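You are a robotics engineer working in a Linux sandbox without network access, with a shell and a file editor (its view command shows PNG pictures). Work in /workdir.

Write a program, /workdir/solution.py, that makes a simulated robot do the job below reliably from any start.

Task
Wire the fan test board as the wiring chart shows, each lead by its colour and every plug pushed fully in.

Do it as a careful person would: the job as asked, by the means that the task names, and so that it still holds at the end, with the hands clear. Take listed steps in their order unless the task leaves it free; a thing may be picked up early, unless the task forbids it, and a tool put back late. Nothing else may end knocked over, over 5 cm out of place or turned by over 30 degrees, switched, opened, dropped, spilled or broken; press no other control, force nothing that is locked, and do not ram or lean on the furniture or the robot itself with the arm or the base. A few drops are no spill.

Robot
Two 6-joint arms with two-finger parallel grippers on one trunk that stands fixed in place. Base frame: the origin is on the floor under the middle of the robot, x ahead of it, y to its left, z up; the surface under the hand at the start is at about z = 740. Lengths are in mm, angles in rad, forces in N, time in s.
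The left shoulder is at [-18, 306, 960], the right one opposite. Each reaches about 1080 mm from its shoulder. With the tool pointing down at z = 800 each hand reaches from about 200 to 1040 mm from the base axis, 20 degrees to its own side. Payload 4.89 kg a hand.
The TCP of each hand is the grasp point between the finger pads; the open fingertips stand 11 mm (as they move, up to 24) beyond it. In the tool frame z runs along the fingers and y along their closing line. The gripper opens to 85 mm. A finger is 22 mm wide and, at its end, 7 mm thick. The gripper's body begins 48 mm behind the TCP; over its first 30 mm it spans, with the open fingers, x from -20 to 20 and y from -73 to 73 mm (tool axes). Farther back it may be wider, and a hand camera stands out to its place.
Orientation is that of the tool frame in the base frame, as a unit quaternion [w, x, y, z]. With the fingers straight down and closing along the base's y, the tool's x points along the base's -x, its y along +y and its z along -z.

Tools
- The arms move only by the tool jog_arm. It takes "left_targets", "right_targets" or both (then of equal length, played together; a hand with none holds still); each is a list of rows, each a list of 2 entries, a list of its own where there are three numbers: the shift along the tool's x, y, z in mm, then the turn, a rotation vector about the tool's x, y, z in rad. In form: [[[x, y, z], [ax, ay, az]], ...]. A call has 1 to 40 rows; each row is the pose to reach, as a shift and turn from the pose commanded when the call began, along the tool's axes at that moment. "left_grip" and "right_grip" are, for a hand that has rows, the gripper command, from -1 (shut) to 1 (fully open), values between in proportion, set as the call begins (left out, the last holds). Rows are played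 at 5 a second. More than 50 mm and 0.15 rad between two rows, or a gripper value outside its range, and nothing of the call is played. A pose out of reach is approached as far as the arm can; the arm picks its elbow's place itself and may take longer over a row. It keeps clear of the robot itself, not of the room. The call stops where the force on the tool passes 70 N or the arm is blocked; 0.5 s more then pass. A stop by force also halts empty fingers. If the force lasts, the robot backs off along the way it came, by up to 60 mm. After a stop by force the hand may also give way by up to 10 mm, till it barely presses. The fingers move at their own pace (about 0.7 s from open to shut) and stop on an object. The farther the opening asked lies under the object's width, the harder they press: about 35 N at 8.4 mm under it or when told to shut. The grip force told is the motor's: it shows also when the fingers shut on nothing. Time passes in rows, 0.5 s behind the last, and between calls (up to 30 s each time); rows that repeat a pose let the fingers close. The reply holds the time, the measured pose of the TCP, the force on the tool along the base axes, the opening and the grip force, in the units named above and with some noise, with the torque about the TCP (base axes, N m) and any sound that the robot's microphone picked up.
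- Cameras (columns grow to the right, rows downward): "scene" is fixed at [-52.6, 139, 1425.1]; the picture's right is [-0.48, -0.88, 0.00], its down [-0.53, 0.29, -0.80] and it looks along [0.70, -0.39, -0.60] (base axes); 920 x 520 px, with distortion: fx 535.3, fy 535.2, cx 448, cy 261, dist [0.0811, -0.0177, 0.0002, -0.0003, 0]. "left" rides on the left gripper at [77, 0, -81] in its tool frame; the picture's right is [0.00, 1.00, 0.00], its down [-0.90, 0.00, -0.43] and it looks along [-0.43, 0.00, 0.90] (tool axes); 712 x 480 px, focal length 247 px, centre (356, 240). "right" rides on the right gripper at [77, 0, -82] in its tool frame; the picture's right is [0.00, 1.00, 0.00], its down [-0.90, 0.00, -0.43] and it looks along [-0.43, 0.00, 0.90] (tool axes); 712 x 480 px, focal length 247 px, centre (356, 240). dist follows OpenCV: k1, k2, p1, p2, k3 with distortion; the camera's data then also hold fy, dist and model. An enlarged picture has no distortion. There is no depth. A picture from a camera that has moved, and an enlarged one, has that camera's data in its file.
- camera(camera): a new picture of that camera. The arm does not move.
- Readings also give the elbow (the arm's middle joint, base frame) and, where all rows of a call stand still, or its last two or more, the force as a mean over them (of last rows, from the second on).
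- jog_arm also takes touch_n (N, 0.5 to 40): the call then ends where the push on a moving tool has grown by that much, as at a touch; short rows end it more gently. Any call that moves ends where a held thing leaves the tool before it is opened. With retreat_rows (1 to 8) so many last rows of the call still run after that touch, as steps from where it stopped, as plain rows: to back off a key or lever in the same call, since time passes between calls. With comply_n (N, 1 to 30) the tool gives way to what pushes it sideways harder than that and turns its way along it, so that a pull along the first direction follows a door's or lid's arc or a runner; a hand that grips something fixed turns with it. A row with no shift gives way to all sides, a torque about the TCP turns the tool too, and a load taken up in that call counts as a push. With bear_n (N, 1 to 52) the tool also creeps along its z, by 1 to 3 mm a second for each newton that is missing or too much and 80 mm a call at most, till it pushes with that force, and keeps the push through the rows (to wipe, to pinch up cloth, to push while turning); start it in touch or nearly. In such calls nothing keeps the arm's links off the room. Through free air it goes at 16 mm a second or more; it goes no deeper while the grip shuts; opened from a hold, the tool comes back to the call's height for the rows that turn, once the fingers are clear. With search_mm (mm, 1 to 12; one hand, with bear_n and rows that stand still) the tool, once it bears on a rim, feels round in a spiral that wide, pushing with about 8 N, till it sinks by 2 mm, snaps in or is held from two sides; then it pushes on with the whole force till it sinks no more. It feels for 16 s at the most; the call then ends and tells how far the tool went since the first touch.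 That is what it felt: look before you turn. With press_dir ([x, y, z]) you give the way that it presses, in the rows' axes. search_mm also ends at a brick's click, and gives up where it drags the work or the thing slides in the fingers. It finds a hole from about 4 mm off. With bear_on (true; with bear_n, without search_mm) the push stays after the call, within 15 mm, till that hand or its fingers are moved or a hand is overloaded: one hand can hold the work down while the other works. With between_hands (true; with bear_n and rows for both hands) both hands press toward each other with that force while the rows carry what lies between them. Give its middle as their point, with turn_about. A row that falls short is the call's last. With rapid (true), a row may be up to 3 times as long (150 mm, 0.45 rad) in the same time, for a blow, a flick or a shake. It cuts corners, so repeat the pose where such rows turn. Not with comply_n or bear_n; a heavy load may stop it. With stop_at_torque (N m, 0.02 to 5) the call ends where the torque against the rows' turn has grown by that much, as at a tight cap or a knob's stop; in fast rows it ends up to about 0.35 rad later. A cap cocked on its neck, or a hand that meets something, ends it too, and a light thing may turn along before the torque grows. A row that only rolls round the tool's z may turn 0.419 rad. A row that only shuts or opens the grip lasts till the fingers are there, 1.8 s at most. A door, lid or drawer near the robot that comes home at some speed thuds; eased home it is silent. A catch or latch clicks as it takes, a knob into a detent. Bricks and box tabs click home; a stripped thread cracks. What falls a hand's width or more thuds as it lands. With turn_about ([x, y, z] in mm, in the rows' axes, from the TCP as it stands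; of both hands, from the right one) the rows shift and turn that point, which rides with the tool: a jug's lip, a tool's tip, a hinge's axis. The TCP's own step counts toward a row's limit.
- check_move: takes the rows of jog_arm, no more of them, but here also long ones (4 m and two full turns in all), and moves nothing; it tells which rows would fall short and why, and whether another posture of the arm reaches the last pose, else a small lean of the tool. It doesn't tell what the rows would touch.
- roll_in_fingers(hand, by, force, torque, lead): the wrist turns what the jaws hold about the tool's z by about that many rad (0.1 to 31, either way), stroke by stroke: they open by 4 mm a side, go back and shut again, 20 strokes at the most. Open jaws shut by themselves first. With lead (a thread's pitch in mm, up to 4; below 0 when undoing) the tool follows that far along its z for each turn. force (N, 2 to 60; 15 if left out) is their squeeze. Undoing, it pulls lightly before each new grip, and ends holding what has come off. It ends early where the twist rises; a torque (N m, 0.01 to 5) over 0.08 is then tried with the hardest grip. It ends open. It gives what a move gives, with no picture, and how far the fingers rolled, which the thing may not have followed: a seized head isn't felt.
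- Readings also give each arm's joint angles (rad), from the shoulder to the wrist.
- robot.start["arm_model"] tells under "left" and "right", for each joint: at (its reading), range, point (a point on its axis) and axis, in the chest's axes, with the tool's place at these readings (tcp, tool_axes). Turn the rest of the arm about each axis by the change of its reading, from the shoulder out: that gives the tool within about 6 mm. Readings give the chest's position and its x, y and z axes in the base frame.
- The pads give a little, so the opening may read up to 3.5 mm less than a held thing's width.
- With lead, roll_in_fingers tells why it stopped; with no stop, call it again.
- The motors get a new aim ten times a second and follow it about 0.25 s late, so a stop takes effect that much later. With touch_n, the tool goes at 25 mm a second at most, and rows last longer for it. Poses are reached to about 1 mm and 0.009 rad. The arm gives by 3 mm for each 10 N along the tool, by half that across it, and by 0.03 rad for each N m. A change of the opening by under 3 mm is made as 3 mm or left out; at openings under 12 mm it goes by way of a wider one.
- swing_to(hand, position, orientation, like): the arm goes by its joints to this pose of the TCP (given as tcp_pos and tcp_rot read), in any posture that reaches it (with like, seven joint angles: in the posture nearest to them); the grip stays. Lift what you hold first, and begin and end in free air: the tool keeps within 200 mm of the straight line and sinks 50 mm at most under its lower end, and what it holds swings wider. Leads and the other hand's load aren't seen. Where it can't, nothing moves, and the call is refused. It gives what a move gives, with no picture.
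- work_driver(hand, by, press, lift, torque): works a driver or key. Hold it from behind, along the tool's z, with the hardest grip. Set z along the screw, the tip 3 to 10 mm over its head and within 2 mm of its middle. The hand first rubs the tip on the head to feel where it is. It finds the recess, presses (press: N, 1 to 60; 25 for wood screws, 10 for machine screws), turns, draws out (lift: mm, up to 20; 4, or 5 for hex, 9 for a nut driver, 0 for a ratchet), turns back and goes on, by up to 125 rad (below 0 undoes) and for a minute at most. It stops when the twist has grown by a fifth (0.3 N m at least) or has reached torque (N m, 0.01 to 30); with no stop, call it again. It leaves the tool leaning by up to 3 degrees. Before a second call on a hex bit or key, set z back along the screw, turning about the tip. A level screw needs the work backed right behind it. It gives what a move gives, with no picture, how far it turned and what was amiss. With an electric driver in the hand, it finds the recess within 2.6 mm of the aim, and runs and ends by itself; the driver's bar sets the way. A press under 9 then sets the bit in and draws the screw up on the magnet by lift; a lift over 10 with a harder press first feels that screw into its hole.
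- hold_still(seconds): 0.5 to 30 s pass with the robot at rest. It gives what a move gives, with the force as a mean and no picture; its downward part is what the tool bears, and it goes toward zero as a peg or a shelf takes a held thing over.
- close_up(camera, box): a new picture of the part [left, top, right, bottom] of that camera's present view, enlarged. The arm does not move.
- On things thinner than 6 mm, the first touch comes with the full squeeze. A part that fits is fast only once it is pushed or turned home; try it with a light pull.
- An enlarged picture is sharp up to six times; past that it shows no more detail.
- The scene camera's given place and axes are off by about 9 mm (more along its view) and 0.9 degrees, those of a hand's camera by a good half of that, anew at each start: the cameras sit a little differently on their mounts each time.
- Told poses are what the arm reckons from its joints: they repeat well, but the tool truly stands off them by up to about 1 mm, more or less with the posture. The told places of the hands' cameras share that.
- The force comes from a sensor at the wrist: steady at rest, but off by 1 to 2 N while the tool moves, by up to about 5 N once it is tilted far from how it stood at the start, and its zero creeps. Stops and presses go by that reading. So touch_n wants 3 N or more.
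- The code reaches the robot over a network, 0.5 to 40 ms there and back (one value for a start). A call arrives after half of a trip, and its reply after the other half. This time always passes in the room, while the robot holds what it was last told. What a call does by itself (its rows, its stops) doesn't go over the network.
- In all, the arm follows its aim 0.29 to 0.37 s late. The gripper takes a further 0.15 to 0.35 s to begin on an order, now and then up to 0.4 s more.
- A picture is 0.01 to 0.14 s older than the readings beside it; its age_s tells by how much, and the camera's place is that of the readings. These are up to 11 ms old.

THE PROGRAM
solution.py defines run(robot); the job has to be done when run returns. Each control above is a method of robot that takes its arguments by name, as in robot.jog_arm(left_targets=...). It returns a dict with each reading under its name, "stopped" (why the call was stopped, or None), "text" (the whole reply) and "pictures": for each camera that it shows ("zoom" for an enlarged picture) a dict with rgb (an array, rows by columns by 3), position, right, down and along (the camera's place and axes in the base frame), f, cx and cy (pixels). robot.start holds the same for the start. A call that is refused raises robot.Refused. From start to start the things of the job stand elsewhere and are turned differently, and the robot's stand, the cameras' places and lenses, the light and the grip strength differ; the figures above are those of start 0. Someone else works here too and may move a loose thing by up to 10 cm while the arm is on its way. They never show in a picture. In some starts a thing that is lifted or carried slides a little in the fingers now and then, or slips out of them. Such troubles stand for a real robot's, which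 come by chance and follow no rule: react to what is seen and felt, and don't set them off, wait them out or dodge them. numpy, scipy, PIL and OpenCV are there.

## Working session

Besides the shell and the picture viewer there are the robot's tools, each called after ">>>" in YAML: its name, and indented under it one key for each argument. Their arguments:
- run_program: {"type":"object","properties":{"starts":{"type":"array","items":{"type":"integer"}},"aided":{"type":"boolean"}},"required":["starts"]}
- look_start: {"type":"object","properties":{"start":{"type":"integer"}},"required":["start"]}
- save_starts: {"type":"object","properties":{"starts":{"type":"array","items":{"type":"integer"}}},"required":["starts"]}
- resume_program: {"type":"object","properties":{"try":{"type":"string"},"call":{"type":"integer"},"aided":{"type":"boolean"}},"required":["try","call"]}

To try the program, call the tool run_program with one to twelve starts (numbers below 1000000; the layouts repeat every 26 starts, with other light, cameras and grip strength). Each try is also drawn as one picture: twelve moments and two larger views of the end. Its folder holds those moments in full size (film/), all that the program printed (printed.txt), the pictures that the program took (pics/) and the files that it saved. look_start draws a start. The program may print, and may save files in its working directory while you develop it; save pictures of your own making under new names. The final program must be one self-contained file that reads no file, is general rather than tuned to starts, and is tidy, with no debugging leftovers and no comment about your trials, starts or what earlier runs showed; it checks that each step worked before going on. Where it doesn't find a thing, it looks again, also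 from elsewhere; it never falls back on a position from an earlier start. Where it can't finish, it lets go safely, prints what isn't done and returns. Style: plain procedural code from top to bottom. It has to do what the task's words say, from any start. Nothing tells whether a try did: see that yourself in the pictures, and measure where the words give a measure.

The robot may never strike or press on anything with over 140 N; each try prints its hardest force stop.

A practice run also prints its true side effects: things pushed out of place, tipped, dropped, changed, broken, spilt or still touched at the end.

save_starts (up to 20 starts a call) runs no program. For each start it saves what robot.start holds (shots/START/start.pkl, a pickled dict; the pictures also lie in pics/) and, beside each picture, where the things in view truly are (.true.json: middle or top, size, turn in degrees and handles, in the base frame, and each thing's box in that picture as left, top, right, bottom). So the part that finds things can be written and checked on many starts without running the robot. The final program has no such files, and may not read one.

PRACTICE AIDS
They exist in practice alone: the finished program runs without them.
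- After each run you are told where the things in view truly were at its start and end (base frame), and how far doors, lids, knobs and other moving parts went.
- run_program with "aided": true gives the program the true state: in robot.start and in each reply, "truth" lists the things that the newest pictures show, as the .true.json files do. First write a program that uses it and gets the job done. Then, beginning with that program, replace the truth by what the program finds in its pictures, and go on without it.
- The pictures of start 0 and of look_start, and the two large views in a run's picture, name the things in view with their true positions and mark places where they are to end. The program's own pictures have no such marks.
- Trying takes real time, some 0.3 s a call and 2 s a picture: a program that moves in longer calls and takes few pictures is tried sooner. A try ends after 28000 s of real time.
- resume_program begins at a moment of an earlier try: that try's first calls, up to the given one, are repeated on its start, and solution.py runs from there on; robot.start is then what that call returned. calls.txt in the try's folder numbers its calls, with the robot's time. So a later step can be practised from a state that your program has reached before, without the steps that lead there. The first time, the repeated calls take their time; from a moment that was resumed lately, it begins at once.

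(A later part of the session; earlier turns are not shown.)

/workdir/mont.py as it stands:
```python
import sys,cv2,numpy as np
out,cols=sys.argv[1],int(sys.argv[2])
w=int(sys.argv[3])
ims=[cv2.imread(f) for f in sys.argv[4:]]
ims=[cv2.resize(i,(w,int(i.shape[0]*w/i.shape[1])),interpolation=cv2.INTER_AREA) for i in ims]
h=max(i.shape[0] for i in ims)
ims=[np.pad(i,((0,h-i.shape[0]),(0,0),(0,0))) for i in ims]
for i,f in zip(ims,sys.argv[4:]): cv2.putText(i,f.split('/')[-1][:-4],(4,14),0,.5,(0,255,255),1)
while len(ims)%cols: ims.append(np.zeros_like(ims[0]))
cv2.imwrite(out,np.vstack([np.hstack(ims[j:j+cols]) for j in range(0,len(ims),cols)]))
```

>>> run_program:
  starts: [2,5,10,16,14]

```text
start 2: the program ran to its end; ended at 1318 s after 600 calls; force stops 0; side effects: none; picture: runs/013_start2/film.png
truly, at the start (base frame, mm): brown test lead middle [741.0, -42.0, 743.0]; brown test plug middle [785.0, -154.0, 746.0], turned -170.0 degrees; brown test plug middle [738.0, -163.0, 746.0], turned -170.0 degrees; blue test lead middle [443.0, -53.0, 743.0]; blue test plug middle [512.0, -153.0, 746.0], turned -157.0 degrees; blue test plug middle [468.0, -172.0, 746.0], turned -157.0 degrees; white test lead middle [998.0, -109.0, 743.0]; white test plug middle [1019.0, -228.0, 746.0], turned 179.0 degrees; white test plug middle [971.0, -227.0, 746.0], turned 179.0 degrees; yellow test lead middle [672.0, -84.0, 743.0]; yellow test plug middle [692.0, -203.0, 746.0], turned 178.0 degrees; yellow test plug middle [644.0, -201.0, 746.0], turned 178.0 degrees; red test lead middle [830.0, 6.0, 743.0]; red test plug middle [906.0, -87.0, 746.0], turned -152.0 degrees; red test plug middle [864.0, -110.0, 746.0], turned -152.0 degrees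; green test lead middle [586.0, -41.0, 743.0]
truly, at the end (base frame, mm): brown test lead middle [805.0, -149.0, 766.0]; brown test plug middle [832.0, -263.0, 792.0], turned 180.0 degrees; brown test plug middle [776.0, -263.0, 792.0], turned 180.0 degrees; blue test lead middle [717.0, -148.0, 768.0]; blue test plug middle [742.0, -263.0, 792.0], turned 180.0 degrees; blue test plug middle [686.0, -263.0, 792.0], turned 180.0 degrees; white test lead middle [760.0, -205.0, 790.0]; white test plug middle [934.0, -262.0, 792.0], turned -179.0 degrees; white test plug middle [585.0, -263.0, 792.0], turned 178.0 degrees; yellow test lead middle [756.0, -174.0, 778.0]; yellow test plug middle [900.0, -263.0, 792.0], turned 179.0 degrees; yellow test plug middle [618.0, -263.0, 792.0], turned 180.0 degrees; red test lead middle [789.0, 68.0, 751.0]; red test plug middle [831.0, -31.0, 746.0], turned -18.0 degrees; red test plug middle [783.0, -56.0, 747.0], turned 23.0 degrees; green test lead middle [485.0, -149.0, 773.0]
Not done: no plug red in SWITCH 3, red in MOTOR HIGH.

start 5: the program ran to its end; ended at 912 s after 426 calls; force stops 0; side effects: none; picture: runs/013_start5/film.png
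truly, at the start (base frame, mm): brown test lead middle [737.0, -138.0, 743.0]; brown test plug middle [817.0, -228.0, 746.0], turned -150.0 degrees; brown test plug middle [775.0, -252.0, 746.0], turned -150.0 degrees; blue test lead middle [435.0, -135.0, 745.0]; blue test plug middle [491.0, -237.0, 746.0], turned -158.0 degrees; blue test plug middle [446.0, -255.0, 746.0], turned -158.0 degrees; white test lead middle [1027.0, -120.0, 743.0]; white test plug middle [1019.0, -240.0, 746.0], turned 165.0 degrees; white test plug middle [973.0, -228.0, 746.0], turned 165.0 degrees; yellow test lead middle [606.0, -96.0, 744.0]; yellow test plug middle [692.0, -186.0, 746.0], turned -149.0 degrees; yellow test plug middle [651.0, -202.0, 746.0], turned -145.0 degrees; red test lead middle [843.0, -146.0, 743.0]; red test plug middle [914.0, -245.0, 746.0], turned -156.0 degrees; red test plug middle [870.0, -264.0, 746.0], turned -156.0 degrees; green test lead middle [529.0, -96.0, 744.0]
truly, at the end (base frame, mm): brown test lead middle [806.0, -198.0, 768.0]; brown test plug middle [832.0, -313.0, 792.0], turned 180.0 degrees; brown test plug middle [776.0, -313.0, 792.0], turned 180.0 degrees; blue test lead middle [726.0, -202.0, 766.0]; blue test plug middle [742.0, -313.0, 792.0], turned -180.0 degrees; blue test plug middle [686.0, -313.0, 792.0], turned 180.0 degrees; white test lead middle [759.0, -254.0, 796.0]; white test plug middle [934.0, -313.0, 792.0], turned -179.0 degrees; white test plug middle [584.0, -313.0, 792.0], turned 179.0 degrees; yellow test lead middle [763.0, -252.0, 796.0]; yellow test plug middle [900.0, -313.0, 792.0], turned -100.0 degrees; yellow test plug middle [618.0, -312.0, 792.0], turned 179.0 degrees; red test lead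 middle [760.0, -218.0, 777.0]; red test plug middle [866.0, -313.0, 792.0], turned 0.0 degrees; red test plug middle [652.0, -313.0, 792.0], turned 0.0 degrees; green test lead middle [490.0, -200.0, 773.0]
All 14 plugs are seated.

start 10: the program ran to its end; ended at 1284 s after 619 calls; force stops 0; side effects: none; picture: runs/013_start10/film.png
truly, at the start (base frame, mm): brown test lead middle [775.0, -19.0, 744.0]; brown test plug middle [783.0, -140.0, 746.0], turned 172.0 degrees; brown test plug middle [736.0, -133.0, 746.0], turned 172.0 degrees; blue test lead middle [477.0, -83.0, 743.0]; blue test plug middle [530.0, -192.0, 746.0], turned -166.0 degrees; blue test plug middle [483.0, -204.0, 746.0], turned -166.0 degrees; white test lead middle [1035.0, -126.0, 743.0]; white test plug middle [1076.0, -239.0, 746.0], turned -172.0 degrees; white test plug middle [1028.0, -246.0, 746.0], turned -172.0 degrees; yellow test lead middle [730.0, -92.0, 743.0]; yellow test plug middle [734.0, -213.0, 746.0], turned 171.0 degrees; yellow test plug middle [687.0, -205.0, 746.0], turned 171.0 degrees; red test lead middle [875.0, 6.0, 742.0]; red test plug middle [886.0, -114.0, 746.0], turned 174.0 degrees; red test plug middle [838.0, -109.0, 746.0], turned 174.0 degrees; green test lead middle [620.0, -153.0, 743.0]
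truly, at the end (base frame, mm): brown test lead middle [856.0, -200.0, 764.0]; brown test plug middle [882.0, -313.0, 792.0], turned -180.0 degrees; brown test plug middle [826.0, -313.0, 792.0], turned -180.0 degrees; blue test lead middle [838.0, -253.0, 797.0]; blue test plug middle [792.0, -313.0, 792.0], turned 180.0 degrees; blue test plug middle [736.0, -313.0, 792.0], turned 179.0 degrees; white test lead middle [810.0, -255.0, 791.0]; white test plug middle [984.0, -313.0, 792.0], turned -179.0 degrees; white test plug middle [635.0, -313.0, 792.0], turned 178.0 degrees; yellow test lead middle [813.0, -241.0, 785.0]; yellow test plug middle [950.0, -313.0, 792.0], turned 1.0 degrees; yellow test plug middle [668.0, -313.0, 792.0], turned -1.0 degrees; red test lead middle [832.0, -230.0, 780.0]; red test plug middle [916.0, -313.0, 792.0], turned -180.0 degrees; red test plug middle [702.0, -313.0, 792.0], turned 179.0 degrees; green test lead middle [540.0, -201.0, 770.0]
All 14 plugs are seated.

start 16: the program ran to its end; ended at 922 s after 440 calls; force stops 0; side effects: none; picture: runs/013_start16/film.png
truly, at the start (base frame, mm): brown test lead middle [881.0, -58.0, 743.0]; brown test plug middle [848.0, -172.0, 746.0], turned 150.0 degrees; brown test plug middle [807.0, -155.0, 746.0], turned 154.0 degrees; blue test lead middle [568.0, -64.0, 744.0]; blue test plug middle [557.0, -185.0, 746.0], turned 164.0 degrees; blue test plug middle [511.0, -171.0, 746.0], turned 165.0 degrees; white test lead middle [1053.0, -77.0, 743.0]; white test plug middle [1098.0, -189.0, 746.0], turned -170.0 degrees; white test plug middle [1051.0, -198.0, 746.0], turned -170.0 degrees; yellow test lead middle [657.0, -129.0, 743.0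]; yellow test plug middle [739.0, -215.0, 746.0], turned -150.0 degrees; yellow test plug middle [701.0, -245.0, 746.0], turned -148.0 degrees; red test lead middle [927.0, -145.0, 744.0]; red test plug middle [987.0, -250.0, 746.0], turned -161.0 degrees; red test plug middle [941.0, -264.0, 746.0], turned -161.0 degrees; green test lead middle [602.0, -92.0, 744.0]
truly, at the end (base frame, mm): brown test lead middle [856.0, -199.0, 767.0]; brown test plug middle [882.0, -314.0, 792.0], turned 180.0 degrees; brown test plug middle [826.0, -313.0, 792.0], turned 180.0 degrees; blue test lead middle [766.0, -199.0, 766.0]; blue test plug middle [792.0, -313.0, 792.0], turned 180.0 degrees; blue test plug middle [736.0, -314.0, 792.0], turned -180.0 degrees; white test lead middle [809.0, -255.0, 790.0]; white test plug middle [984.0, -312.0, 792.0], turned -179.0 degrees; white test plug middle [634.0, -313.0, 792.0], turned 178.0 degrees; yellow test lead middle [811.0, -223.0, 779.0]; yellow test plug middle [950.0, -313.0, 792.0], turned -179.0 degrees; yellow test plug middle [668.0, -312.0, 792.0], turned 180.0 degrees; red test lead middle [809.0, -209.0, 772.0]; red test plug middle [916.0, -314.0, 792.0], turned -180.0 degrees; red test plug middle [702.0, -314.0, 792.0], turned 180.0 degrees; green test lead middle [540.0, -200.0, 769.0]
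All 14 plugs are seated.

start 14: the program ran to its end; ended at 1223 s after 612 calls; force stops 0; side effects: none; picture: runs/013_start14/film.png
truly, at the start (base frame, mm): brown test lead middle [671.0, 382.0, 743.0]; brown test plug middle [772.0, 315.0, 746.0], turned -135.0 degrees; brown test plug middle [739.0, 281.0, 746.0], turned -135.0 degrees; blue test lead middle [421.0, 232.0, 743.0]; blue test plug middle [538.0, 198.0, 746.0], turned -118.0 degrees; blue test plug middle [515.0, 156.0, 746.0], turned -118.0 degrees; white test lead middle [935.0, 503.0, 743.0]; white test plug middle [989.0, 395.0, 746.0], turned -165.0 degrees; white test plug middle [943.0, 382.0, 746.0], turned -165.0 degrees; yellow test lead middle [617.0, 277.0, 743.0]; yellow test plug middle [711.0, 202.0, 746.0], turned -140.0 degrees; yellow test plug middle [674.0, 171.0, 746.0], turned -140.0 degrees; red test lead middle [792.0, 495.0, 743.0]; red test plug middle [843.0, 385.0, 746.0], turned -167.0 degrees; red test plug middle [796.0, 374.0, 746.0], turned -167.0 degrees; green test lead middle [505.0, 129.0, 744.0]
truly, at the end (base frame, mm): brown test lead middle [744.0, 322.0, 766.0]; brown test plug middle [844.0, 261.0, 792.0], turned -135.0 degrees; brown test plug middle [806.0, 221.0, 792.0], turned -135.0 degrees; blue test lead middle [682.0, 260.0, 767.0]; blue test plug middle [782.0, 197.0, 792.0], turned -135.0 degrees; blue test plug middle [742.0, 157.0, 792.0], turned -135.0 degrees; white test lead middle [761.0, 238.0, 794.0]; white test plug middle [917.0, 332.0, 792.0], turned 47.0 degrees; white test plug middle [670.0, 86.0, 792.0], turned 44.0 degrees; yellow test lead middle [729.0, 271.0, 782.0]; yellow test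 plug middle [694.0, 109.0, 792.0], turned 45.0 degrees; yellow test plug middle [893.0, 309.0, 792.0], turned -134.0 degrees; red test lead middle [721.0, 274.0, 788.0]; red test plug middle [869.0, 285.0, 792.0], turned -135.0 degrees; red test plug middle [718.0, 134.0, 792.0], turned -135.0 degrees; green test lead middle [520.0, 94.0, 776.0]
All 14 plugs are seated.
```

```bash
cd /workdir && python lg.py 013_start2
```

```text
 24.2 ARM right True [934.6, -275.0, 740.1] [0.1, -4.9, -5.6]
 26.4 LAY red [(71 -167 h28 s0.98), (29 -190 h27 s0.95)] c13 w2 | lay l155 share 1.00 to [100.0, -250.0] h29 cost 2.25 | landed [(75 -250 h24 s0.86)]
 76.1 SEAT brown n2 c30 w5 | r (150 -123 h9 s0.90) SWITCH IN cost 0.06 | ok h 1 6.5/4 7.7/10 9.3/18 13.8/17
 112.1 SEAT brown n1 c52 w8 | r (210 -89 h-39 s0.91) SUPPLY L cost 0.12 | ok h 2 8.6/7 9.9/13 14.7/11
 146.7 LAY yellow [(290 -76 h0 s0.88), (243 -75 h-4 s0.83)] c72 w11
 151.6 unconfirmed 840 1 right hand would fall short: row 14, 15, 16, 17, 18, 19, 20, 21, 22, 23, 24, 25, 26, 27, 28, 29 (row 14: joint 6 at its end (1 is at the shoulder); sh | lay l195 share 1.00 to [220.0, -250.0] h0 cost 0.82 | landed [(173 -331 h62 s0.94)
 200.8 LAY green [(375 -118 h0 s0.97), (327 -118 h0 s0.96)] c90 w14
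 205.9 unconfirmed 1160 1 right hand would fall short: row 14, 15, 16, 17, 18, 19, 20, 21, 22, 23, 24, 25, 26, 27, 28, 29, 30 (row 14: joint 6 at its end (1 is at the shoulder) | lay l195 share 1.00 to [400.0, -250.0] h0 cost 0.95 | landed [(377 -281 h-4 s0.95
 254.7 SEAT blue n2 c108 w17 | r (422 -124 h24 s0.95) SUPPLY N cost 0.00 | ok h 3 9.8/8 13.6/9 15.2/13
 295.6 SEAT blue n1 c129 w20 | r (447 -99 h-64 s0.99) MOTOR COM flip cost 0.31 | ok h 4 9.9/7 14.7/7
 335.1 unconfirmed 30 None right hand would fall short: row 22 (row 22: joint 6 at its end (1 is at the shoulder); short by 3.0 mm and 1.204 rad; another posture of the arm reac
 335.1 unconfirmed 277 2 right hand would fall short: row 27 (row 27: joint 6 at its end (1 is at the shoulder); short by 2.0 mm and 1.134 rad; another posture of the arm reac
 344.3 SEAT purple n2 c148 w23 | r (606 -23 h-13 s0.96) MOTOR AUX tilt 0.50 cost 0.20 | ok h 5 7.4/5 9.5/11 10.7/19 14.3/21
 386.3 SEAT purple n1 c181 w27 | r (647 -34 h-41 s0.94) CAPACITOR A tilt 0.50 cost 0.23 | ok h 6 8.6/4 10.6/9 14.3/10
 431.0 SEAT green n2 c202 w30
 431.0 LAY green [(403 -264 h5 s0.93), (376 -281 h-4 s0.93)] c202 w30 | lay l45 share 1.00 to [460.0, -250.0] h0 cost 2.11 | landed [(365 -271 h40 s0.97), (461 -249 h-13 s0.94)]
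 465.5 SEAT green n2 c219 w33 | r (461 -248 h-13 s0.94) CAPACITOR B cost 0.25 | ok h 7 9.0/6 10.6/12 14.9/11
 504.9 SEAT green n1 c240 w36 | r (353 -247 h104 s0.94) MOTOR MAIN cost 0.06 | ok h 8 8.2/5 10.0/11 12.7/15 15.0/19
 551.2 SEAT red n2 c261 w39
 551.2 LAY red [(97 -252 h29 s0.98), (76 -251 h24 s0.93)] c261 w39 | lay l45 share 1.00 to [160.0, -250.0] h29 cost 2.70 | landed [(163 -249 h25 s0.95), (83 -247 h38 s0.95)]
 585.1 SEAT red n2 c281 w43 | r (163 -248 h28 s0.95) MOTOR HIGH cost 0.00 | push False h 9 7.5/7 8.4/16 8.5/26 8.8/37 9.7/47 delta [0.7, 9.7, 0.6] F [0.0, -48.0, -2.0]
 642.0 FAILED MOTOR HIGH
 645.3 SEAT red n2 c307 w46 | r (163 -249 h38 s0.93) MOTOR HIGH roll 0.30 cost 0.30
 688.4 mv r STOP bear_n: 12 at [290.4, -31.4, 77.8] to F [0.9, 0.9, -1.0] op 11.9 the right: [-2.1, -4.6, 4.8] | SANK | push False h 10 3.2/19 8.1/7 8.4/20 9.1/29 9.3/40 10.4/47 delta [3.0, 10.4, 7.3] F [-2.0, -47.0, -3.0]
 715.6 FAILED MOTOR HIGH
 735.5 ROW w 54 [None, None]
 735.5 LAY red [(124 -241 h95 s0.77)] c336 w49 | lay l195 share 1.00 to [360.0, -250.0] h0 cost 2.01 | landed [(338 -288 h10 s0.96), (314 -278 h21 s0.93)]
 788.1 SEAT red n2 c369 w57
 788.1 LAY red [(338 -288 h10 s0.96), (314 -278 h21 s0.93)] c369 w57 | lay l35 share 1.00 to [160.0, -250.0] h0 cost 3.82 | landed [(131 -254 h21 s0.94), (249 -221 h-18 s0.88)]
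 831.2 SEAT red n2 c387 w60 | r (132 -254 h27 s0.94) SWITCH 3 cost 0.00
 871.0 mv r STOP bear_n: 12 at [68.3, -34.1, 79.6] to F [1.0, -2.0, -0.1] op 11.9 the right: [0.8, -3.2, 3.9] | SANK | push False h 11 1.5/17 4.8/8 5.2/18 5.6/24 5.9/31 6.4/40 6.6/48 delta [0.3, 6.5, 6.1] F [-2.0, -48.0, -1.0]
 898.7 FAILED SWITCH 3
 901.9 SEAT red n2 c417 w63
 905.7 unconfirmed 144 6 right hand would fall short: row 20, 21, 22, 23, 24, 25, 26, 27, 28, 29, 30 (row 20: joint 6 at its end (1 is at the shoulder); short by 3.0 mm and 1. | r (137 -233 h29 s0.86) SWITCH 3 cost 0.51 | push False h 12 4.4/18 delta [-0.2, 6.
 969.0 FAILED SWITCH 3
 973.2 LAY red [(136 -227 h29 s0.94), (243 -200 h-39 s0.86)] c446 w66 | lay l145 share 1.00 to [140.0, -250.0] h0 cost 1.88 | landed [(153 -222 h22 s0.96), (104 -246 h24 s0.95)]
1019.1 SEAT yellow n2 c463 w69
1019.1 LAY yellow [(221 -261 h4 s0.79), (240 -264 h-13 s0.77)] c463 w69 | lay l55 share 1.00 to [320.0, -230.0] h0 cost 3.25 | landed [(349 -232 h-45 s0.96), (247 -227 h29 s0.85)]
1068.2 SEAT yellow n2 c481 w72 | r (247 -227 h29 s0.92) SWITCH 2 roll 0.15 cost 0.16 | ok h 13 9.5/4 11.2/8 15.2/8
1110.9 SEAT yellow n1 c503 w75
1114.0 unconfirmed 120 3 right hand would fall short: row 34, 35, 36, 37 (row 34: joint 6 at its end (1 is at the shoulder); short by 3.0 mm and 1.833 rad; another posture of | r (292 -234 h-94 s0.95) MOTOR MED roll 0.15 flip cost 0.46 | ok h 14 10.6/7 13.4/9 
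1159.7 LAY white [(-37 -51 h0 s0.99), (-85 -50 h0 s0.98)] c526 w78 | lay l185 share 1.00 to [240.0, -250.0] h0 cost 1.99 | landed [(307 -269 h-24 s0.98), (257 -271 h-20 s0.95)]
1229.0 SEAT white n2 c545 w81 | r (307 -269 h-24 s0.98) MOTOR LOW cost 0.07 | ok h 15 6.6/4 7.4/13 8.5/22 8.7/35 9.3/45 18.2/30
1271.7 SEAT white n1 c569 w84 | r (240 -215 h0 s0.86) SWITCH 1 roll 0.15 op 18 cost 1.09 | ok h 16 8.7/3 10.4/8 13.9/10
1314.7 ROW w 88 [1.6, -0.4, None, -0.1, -0.6, -1.1, -0.6, None, -0.2, 0.5, -1.1, -0.7, -0.1, -0.7]
1318.5 END cpu 123
```

```bash
cd /workdir && python lg.py 013_start10 | cut -c1-230
```

```text
 23.9 ARM right True [984.0, -325.9, 741.4] [3.4, 0.1, -0.7]
 26.1 LAY yellow [(297 -122 h-9 s0.91), (250 -114 h-9 s0.86)] c13 w2 | lay l155 share 1.00 to [320.0, -290.0] h0 cost 2.26 | landed []
 75.2 SEAT brown n2 c29 w5 | r (201 -187 h-9 s0.95) SWITCH IN cost 0.02 | ok h 1 8.6/6 10.3/11 13.3/13 15.3/18
 115.7 SEAT brown n1 c51 w8
 120.3 unconfirmed 120 4 right hand would fall short: row 23, 24, 25 (row 23: joint 6 at its end (1 is at the shoulder); short by 6.0 mm and 1.745 rad; another posture of the | r (302 -192 h-76 s0.93) SUPPLY L roll 0.15 flip cost 
 168.2 LAY green [(381 -54 h2 s0.97), (333 -57 h2 s0.95)] c76 w11 | lay l195 share 1.00 to [400.0, -230.0] h0 cost 1.04 | landed [(431 -293 h15 s0.96), (392 -288 h-9 s0.95)]
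 221.3 SEAT blue n2 c94 w14 | r (454 -134 h14 s0.96) SUPPLY N cost 0.00 | ok h 3 9.6/9 10.8/15 15.4/15
 264.5 SEAT blue n1 c116 w17
 269.3 unconfirmed 120 3 right hand would fall short: row 35, 36, 37, 38, 39 (row 35: joint 6 at its end (1 is at the shoulder); short by 5.0 mm and 1.728 rad; another posture | r (458 -116 h-70 s0.97) MOTOR COM roll 0.15 flip cos
 316.1 SEAT purple n2 c139 w20 | r (576 -41 h36 s0.96) MOTOR AUX cost 0.18 | ok h 5 10.8/8 14.4/9
 354.0 SEAT purple n1 c159 w23 | r (602 -17 h-32 s0.96) CAPACITOR A cost 0.00 | ok h 6 8.3/5 10.3/13 15.1/12
 392.7 SEAT green n2 c179 w26 | r (431 -294 h15 s0.96) CAPACITOR B cost 0.21 | ok h 7 9.3/10 11.1/18 15.1/19
 433.6 SEAT green n1 c200 w29 | r (364 -259 h99 s0.96) MOTOR MAIN cost 0.00 | ok h 8 7.2/5 9.2/10 12.8/12
 475.2 SEAT red n2 c220 w32 | r (146 -218 h-5 s0.92) MOTOR HIGH tilt 0.22 cost 0.50 | ok h 9 7.0/5 8.9/12 11.5/15 14.2/20
 512.9 SEAT red n1 c241 w35 | r (85 -194 h72 s0.89) SWITCH 3 tilt 0.22 roll 0.15 op 18 cost 1.23 | ok h 10 9.2/7 10.2/12 11.4/19 15.8/19
 563.8 ROW w 43 [None, None]
 563.8 SEAT yellow n0 c262 w38
 563.8 LAY yellow [] c262 w38 | lay l25 share 1.00 to [180.0, -270.0] h0 cost 2.69 | landed [(166 -265 h22 s0.69)]
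 610.2 ROW w 51 [None, None]
 610.2 SEAT yellow n0 c293 w46
 610.2 LAY yellow [] c293 w46
 613.0 unconfirmed 1440 1 right hand would fall short: row 27, 28, 29, 30, 31, 32, 33, 34, 35, 36, 37, 38, 39 (row 27: joint 6 at its end (1 is at the shoulder); short by 3.0 m | lay l35 share 1.00 to [240.0, -250.0] h0 cost 2.36 
 641.4 SEAT yellow n2 c326 w54 | r (206 -248 h15 s0.94) SWITCH 2 tilt 0.22 roll 0.15 op 18 cost 0.92
 651.2 mv r STOP touch_n: 3.5 at [207.8, -252.1, 30.3] to [206.9, -251.2, 26.6] F [-0.9, 0.1, 1.6] op 18.0 TOUCH
 680.1 mv r STOP bear_n: 12 at [38.3, -25.9, 81.7] to F [-1.2, -1.5, 0.2] op 11.9 the right: [-1.2, -5.4, 4.2] | SANK | push False h 11 1.9/17 7.7/7 8.1/16 8.4/23 8.6/31 8.7/39 8.9/46 delta [1.4, 8.8, 5.6] F [-3.0, -47.0, -1.0]
 708.5 FAILED SWITCH 2
 711.6 SEAT yellow n2 c358 w57 | r (215 -245 h11 s0.66) SWITCH 2 roll 0.15 op 18 cost 1.71
 722.0 mv r ok opening: 0 at [217.3, -259.3, 27.7] to F [-0.6, -0.6, 1.3] op 16.9
 724.5 FAILED SWITCH 2
 727.6 LAY yellow [(233 -210 h-52 s0.72), (217 -244 h6 s0.67)] c372 w60 | lay l145 share 1.00 to [180.0, -270.0] h0 cost 1.56 | landed [(224 -261 h-9 s0.90), (151 -282 h25 s0.70)]
 773.3 SEAT yellow n2 c390 w63 | r (224 -260 h-9 s0.92) MOTOR MED cost 0.04
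 809.7 mv r STOP bear_n: 12 at [316.2, -28.5, 71.9] to F [-0.2, -1.4, 0.1] op 11.9 the right: [1.1, -9.6, -2.1] | SANK | ok h 12 1.3/22 11.1/10 12.8/18 16.7/16
 819.0 SEAT yellow n1 c414 w66
 819.0 LAY yellow [(141 -221 h126 s0.96)] c414 w66 | lay l65 share 1.00 to [300.0, -230.0] h119 cost 1.58 | landed [(250 -166 h115 s0.88)]
 857.5 SEAT yellow n1 c431 w69 | r (249 -167 h115 s0.89) SWITCH 2 roll 0.15 op 18 cost 1.19 | ok h 13 5.6/6 6.3/12 7.7/17 7.8/26 8.1/33 8.3/41 16.0/34
 903.4 LAY white [(-44 -82 h9 s0.98), (-91 -88 h9 s0.97)] c456 w72 | lay l205 share 1.00 to [240.0, -230.0] h0 cost 1.92 | landed [(288 -262 h-24 s0.98), (314 -281 h-15 s0.97)]
 972.9 SEAT white n2 c474 w75 | r (314 -281 h-15 s0.98) MOTOR LOW cost 0.00 | push False h 14 8.6/10 9.8/18 10.4/27 11.0/36 11.5/47 delta [0.4, 11.4, 0.2] F [-2.0, -48.0, -4.0]
1028.0 FAILED MOTOR LOW
1031.1 LAY white [(318 -279 h-20 s0.97), (254 -197 h-14 s0.97)] c500 w78 | lay l135 share 1.00 to [220.0, -250.0] h0 cost 1.31 | landed [(313 -266 h-25 s0.98), (205 -251 h15 s0.97)]
1073.0 SEAT white n2 c517 w81
1076.8 unconfirmed 144 3 right hand would fall short: row 19, 20 (row 19: joint 6 at its end (1 is at the shoulder); short by 20.0 mm and 1.728 rad; another posture of the arm | r (313 -266 h-27 s0.97) MOTOR LOW roll 0.15 flip cos
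1131.6 FAILED MOTOR LOW
1140.5 LAY white [(235 -259 h54 s0.98), (289 -254 h-10 s0.93)] c546 w84 | lay l195 share 1.00 to [140.0, -250.0] h29 cost 1.50 | landed [(216 -247 h-9 s0.95), (176 -281 h0 s0.94)]
1197.2 SEAT white n2 c564 w87
1200.9 unconfirmed 144 1 right hand would fall short: row 24, 25, 26 (row 24: joint 6 at its end (1 is at the shoulder); short by 22.0 mm and 1.78 rad; another posture of the | r (217 -247 h-9 s0.93) MOTOR LOW cost 0.50 | ok h 16 
1235.8 SEAT white n1 c587 w90 | r (169 -252 h100 s0.95) SWITCH 1 tilt 0.22 roll 0.15 cost 0.97 | ok h 17 5.0/4 6.5/9 7.8/14 12.1/13
1280.4 ROW w 94 [0.3, -0.1, 0.2, 0.0, -0.4, -1.0, -0.9, -0.2, -0.2, -0.5, 0.1, 0.3, -1.1, -1.4]
1284.1 END cpu 115
```

```bash
cd /workdir && python mont.py v/m.png 4 440 runs/013_start2/h008.jpg runs/013_start2/h009.jpg runs/013_start2/h010.jpg runs/013_start2/h011.jpg runs/013_start2/h012.jpg runs/013_start2/h015.jpg runs/013_start2/h004.jpg runs/013_start10/h011.jpg runs/013_start10/h012.jpg runs/013_start10/h013.jpg runs/013_start10/h014.jpg runs/013_start10/h015.jpg; for s in 5 16 14; do python lg.py 013_start$s | sed 's/right hand would.*sh[a-z ]*|/|/' | grep -v "| ok h [0-9]* [0-9./ ]*$" | cut -c1-200; done
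```

```text
 23.8 ARM right True [934.4, -324.9, 741.2] [5.3, 3.6, -0.6]
 26.0 LAY red [(21 -81 h24 s0.97), (65 -62 h24 s0.96)] c13 w2 | lay l195 share 1.00 to [120.0, -250.0] h0 cost 1.51 | landed [(147 -304 h-37 s0.94), (175 -342 h-74 s0.94)]
 154.5 LAY yellow [(285 -124 h34 s0.95), (244 -141 h31 s0.91)] c72 w11 | lay l195 share 1.00 to [260.0, -250.0] h0 cost 0.94 | landed [(229 -278 h4 s0.90), (295 -301 h-9 s0.79)]
 210.5 LAY green [(404 -143 h11 s0.96), (272 -279 h88 s0.84)] c88 w14 | lay l145 share 1.00 to [380.0, -250.0] h0 cost 1.71
 227.2 mv r ok opening: 0 at [436.9, -319.5, 24.3] to F [0.1, 0.3, 0.5] op 0.0 | landed [(403 -143 h10 s0.95), (272 -279 h85 s0.82)]
 234.4 LAY green [(403 -143 h10 s0.95), (272 -279 h85 s0.82)] c102 w17
 239.2 unconfirmed 1416 2 right hand would fall short: row 14, 15, 16, 17, 18, 19, 20, 21, 22, 23, 24, 25, 26, 27, 28, 29, 30, 31, 32 (row 14: joint 6 at its end (1 is at the s | lay l135 share 1.00 t
 250.7 mv r ok opening: 0 at [425.7, -321.9, 24.4] to F [0.1, -0.3, 0.2] op 0.4 | landed [(394 -252 h-13 s0.94), (439 -257 h-13 s0.93)]
 280.1 LAY purple [(514 -159 h0 s0.89), (464 -160 h4 s0.80)] c121 w20 | lay l155 share 1.00 to [620.0, -250.0] h0 cost 2.04 | landed [(528 -299 h40 s0.94), (566 -268 h44 s0.94)]
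 579.1 SEAT red n2 c265 w41 | r (148 -304 h-37 s0.96) SWITCH 3 tilt 0.22 cost 0.80
 629.9 SEAT red n1 c289 w44
 724.2 SEAT yellow n1 c336 w50
 769.8 LAY white [(-85 -86 h-13 s0.97), (-39 -99 h-14 s0.97)] c357 w53 | lay l155 share 1.00 to [180.0, -270.0] h0 cost 2.66 | landed [(125 -246 h9 s0.97), (211 -260 h-5 s0.96)]
 908.0 ROW w 63 [-0.2, 0.1, 0.1, -0.3, -0.6, -1.1, -0.9, 0.4, 0.4, -0.2, -1.3, -1.4, -1.1, -1.2]
 911.8 END cpu 88
 24.2 ARM right True [984.0, -325.8, 740.4] [9.2, 6.5, 12.3]
 103.1 LAY yellow [(285 -83 h31 s0.96), (247 -113 h29 s0.92)] c56 w8 | lay l145 share 1.00 to [220.0, -230.0] h0 cost 1.51 | landed [(264 -214 h-4 s0.89), (235 -232 h-4 s0.88)]
 152.8 LAY green [(334 -125 h15 s0.97), (381 -117 h9 s0.96)] c72 w11 | lay l185 share 1.00 to [540.0, -230.0] h0 cost 1.57 | landed [(494 -245 h11 s0.93), (557 -262 h18 s0.91)]
 252.7 SEAT blue n1 c112 w17
 346.6 SEAT purple n1 c159 w23
 346.6 LAY purple [(603 17 h-20 s0.94)] c159 w23 | lay l35 share 1.00 to [600.0, -90.0] h-29 cost 0.53 | landed [(599 -89 h-50 s0.97)]
 459.5 SEAT green n1 c216 w32
 508.6 LAY red [(44 -63 h21 s0.97), (-2 -77 h18 s0.96)] c240 w35
 513.4 unconfirmed 1073 1 | lay l165 share 1.00 to [160.0, -250.0] h0 cost 1.98 | landed [(127 -254 h-4 s0.96
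 597.4 SEAT red n1 c280 w41
 597.4 LAY red [(98 -197 h52 s0.87)] c280 w41 | lay l35 share 1.00 to [100.0, -250.0] h59 cost 0.57 | landed [(100 -286 h108 s0.96)]
 715.1 SEAT yellow n1 c339 w50
 763.9 LAY white [(-65 -130 h10 s0.98), (-112 -139 h10 s0.98)] c366 w53 | lay l205 share 1.00 to [160.0, -270.0] h29 cost 4.62 | landed [(240 -292 h25 s0.98), (146 -296 h36 s0.96)]
 917.9 ROW w 63 [1.2, 0.0, 0.5, 0.0, -0.2, -0.3, -0.0, -0.1, 1.5, 0.5, -0.4, -0.0, -0.3, -0.5]
 921.7 END cpu 94
 22.1 ARM left True [926.0, 323.8, 739.6] [5.1, 1.6, -6.2]
 88.5 LAY yellow [(286 -71 h-4 s0.86), (239 -67 h-5 s0.84)] c51 w8 | lay l195 share 1.00 to [240.0, -230.0] h0 cost 1.06 | landed [(224 -255 h0 s0.87), (275 -265 h5 s0.87)]
 138.5 LAY green [(375 -60 h22 s0.96), (419 -41 h21 s0.95)] c68 w11 | lay l195 share 1.00 to [140.0, -250.0] h0 cost 2.61 | landed [(99 -298 h15 s0.96), (146 -311 h24 s0.95)]
 355.6 LAY red [(55 -127 h-29 s0.95), (14 -102 h-29 s0.94)] c166 w26 | lay l195 share 1.00 to [0.0, -230.0] h0 cost 1.20 | landed [(-10 -284 h-4 s0.96), (26 -305 h15 s0.95)]
 409.0 LAY green [(99 -298 h15 s0.95), (146 -311 h24 s0.95)] c183 w29 | lay l15 share 1.00 to [360.0, -250.0] h0 cost 2.88 | landed [(169 -290 h43 s0.96), (361 -249 h-5 s0.95)]
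 487.4 SEAT green n1 c222 w35
 493.3 SEAT green n1 c229 w38
 499.4 LAY green [(243 -288 h109 s0.75)] c236 w41 | lay l35 share 1.00 to [360.0, -250.0] h90 cost 0.62 | landed [(360 -245 h99 s0.96)]
 579.5 LAY white [(-55 -30 h-29 s0.97), (-96 -6 h-28 s0.97)] c274 w47 | lay l135 share 1.00 to [160.0, -250.0] h0 cost 1.77 | landed [(148 -265 h-4 s0.96), (67 -262 h34 s0.96)]
 679.2 SEAT red n1 c313 w53 | l (49 -289 h114 s0.88) SWITCH 3 cost 0.00
 722.9 mv l STOP bear_n: 12 at [68.5, -33.4, 76.7] to F [-0.1, -1.3, -1.0] op 11.9 the left: [2.6, -3.0, 2.0] | SANK | push False h 10 0.8/23 5.9/12 6.4/22 6.7/33 7.8/42 15.1/32 15.7/42 21.7/36 21.8/4
 752.5 FAILED SWITCH 3
 759.4 SEAT red n1 c344 w56
 759.4 LAY red [(65 -289 h115 s0.79)] c344 w56 | lay l15 share 1.00 to [-20.0, -250.0] h119 cost 0.30 | landed [(12 -227 h104 s0.95)]
 851.0 ROW w 67 [None, None]
 851.0 SEAT yellow n1 c382 w62
 851.0 LAY yellow [(258 -251 h-4 s0.80)] c382 w62 | lay l65 share 1.00 to [340.0, -230.0] h0 cost 2.23 | landed [(300 -213 h27 s0.91), (330 -228 h0 s0.76)]
 931.6 SEAT yellow n1 c437 w73
 931.6 LAY yellow [(230 -201 h-90 s0.81)] c437 w73 | lay l25 share 1.00 to [320.0, -230.0] h-90 cost 1.32
 945.3 mv l STOP touch_n: 3.5 at [184.1, -201.7, 28.1] to [184.1, -201.9, 25.2] F [0.1, 0.0, 1.6] op 22.9 TOUCH | landed [(310 -221 h-91 s0.94)]
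1049.6 SEAT white n1 c495 w82
1049.6 LAY white [(143 -211 h-115 s0.96)] c495 w82 | lay l55 share 1.00 to [60.0, -250.0] h-119 cost 0.69 | landed [(62 -227 h-140 s0.97)]
1085.9 SEAT white n1 c512 w85
1089.3 unconfirmed 118 None left hand would fall short: row 16, 17, 18, 19, 20, 21, 22, 23, 24, 25 (row 16: joint 6 at its end (1 is at the shoulder); short by 2.0 mm and 0.995 r
1089.3 LAY white [(62 -227 h-142 s0.96)] c512 w85
1091.8 unconfirmed 1121 1 left hand would fall short: row 14, 15, 16, 17, 18, 19, 20, 21 (row 14: joint 6 at its end (1 is at the shoulder); short by 2.0 mm and 0.977 rad; anot | lay l15 share 1.00 to
1119.3 SEAT white n1 c546 w89
1122.8 unconfirmed 144 None left hand would fall short: row 17, 18, 19, 20, 21, 22, 23 (row 17: joint 6 at its end (1 is at the shoulder); short by 1.0 mm and 1.012 rad; another
1122.8 LAY white [(5 -229 h-160 s0.96)] c546 w89
1125.2 unconfirmed 1206 1 left hand would fall short: row 14, 15, 16, 17, 18, 19, 20, 21, 22 (row 14: joint 6 at its end (1 is at the shoulder); short by 1.0 mm and 0.855 rad; | lay l45 share 1.00 to 
1217.7 ROW w 97 [-1.1, -0.6, -0.2, 0.3, -0.7, -0.7, -0.7, -0.1, 0.1, 0.9, -0.7, 0.1, -0.2, -0.8]
1222.5 END cpu 110
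```

View /workdir/v/m.png

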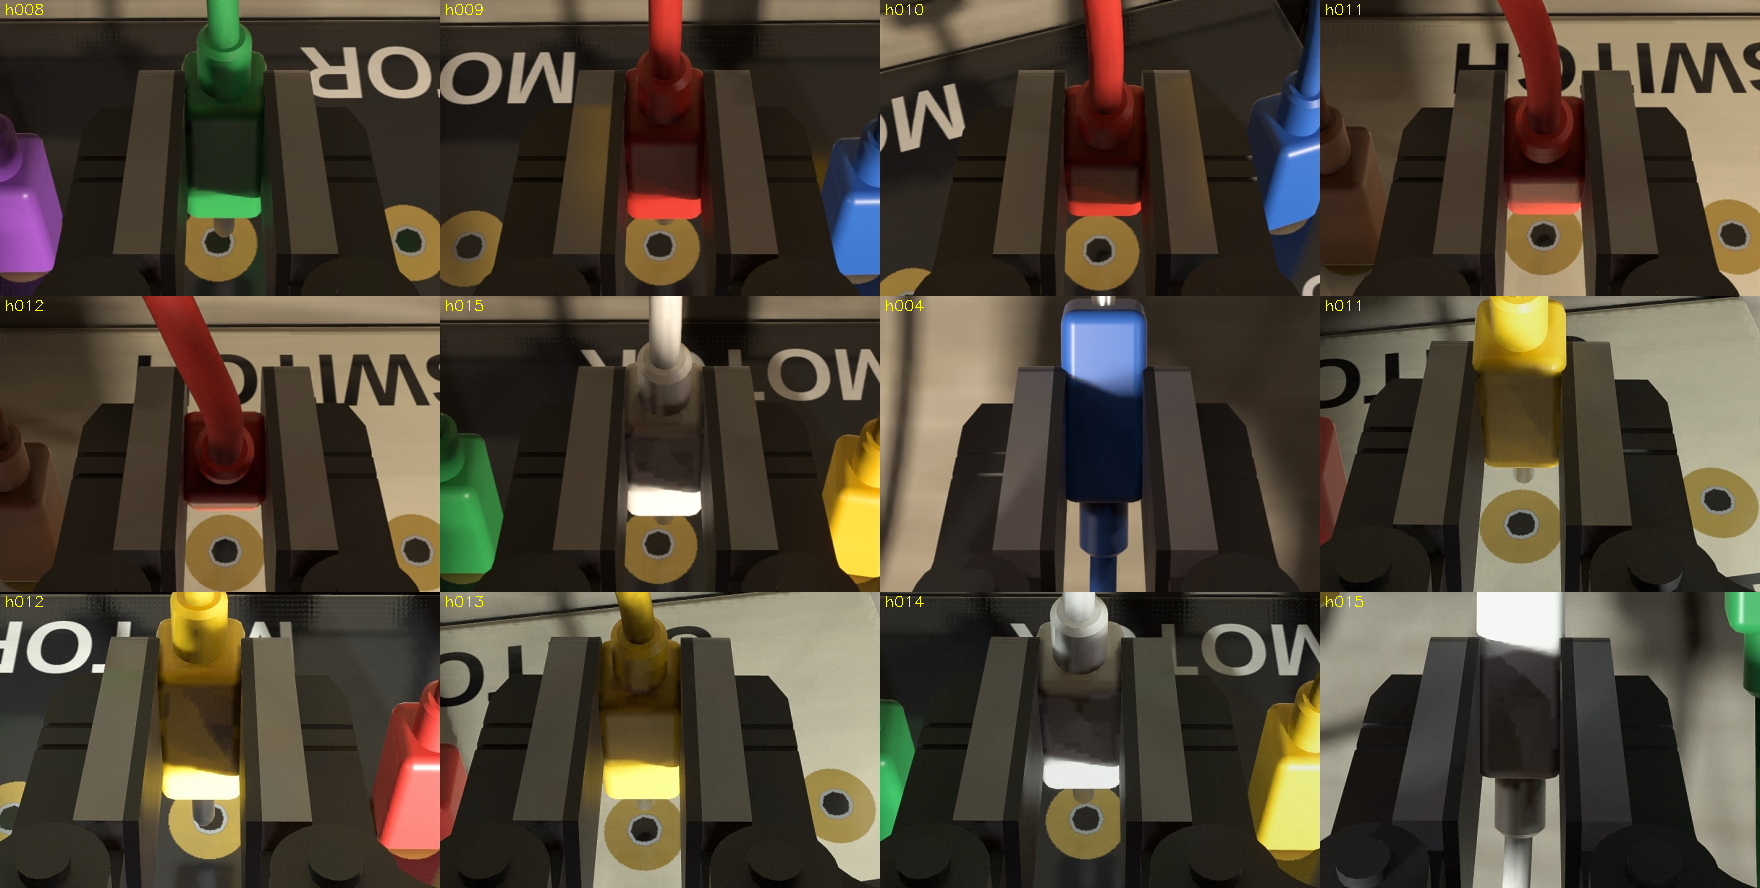

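```bash
cd /workdir && python mont.py v/m.png 3 590 runs/013_start2/w044.jpg runs/013_start2/w047.jpg runs/013_start2/w061.jpg runs/013_start2/w064.jpg runs/013_start10/w076.jpg runs/013_start10/w082.jpg; ls runs/013_start2/film | head -20 | tr '\n' ' '
```

```text
00_0s.png 01_42s.png 02_99s.png 03_126s.png 04_192s.png 05_284s.png 06_419s.png 07_578s.png 08_818s.png 09_961s.png 10_1126s.png 11_1318s.png 
```

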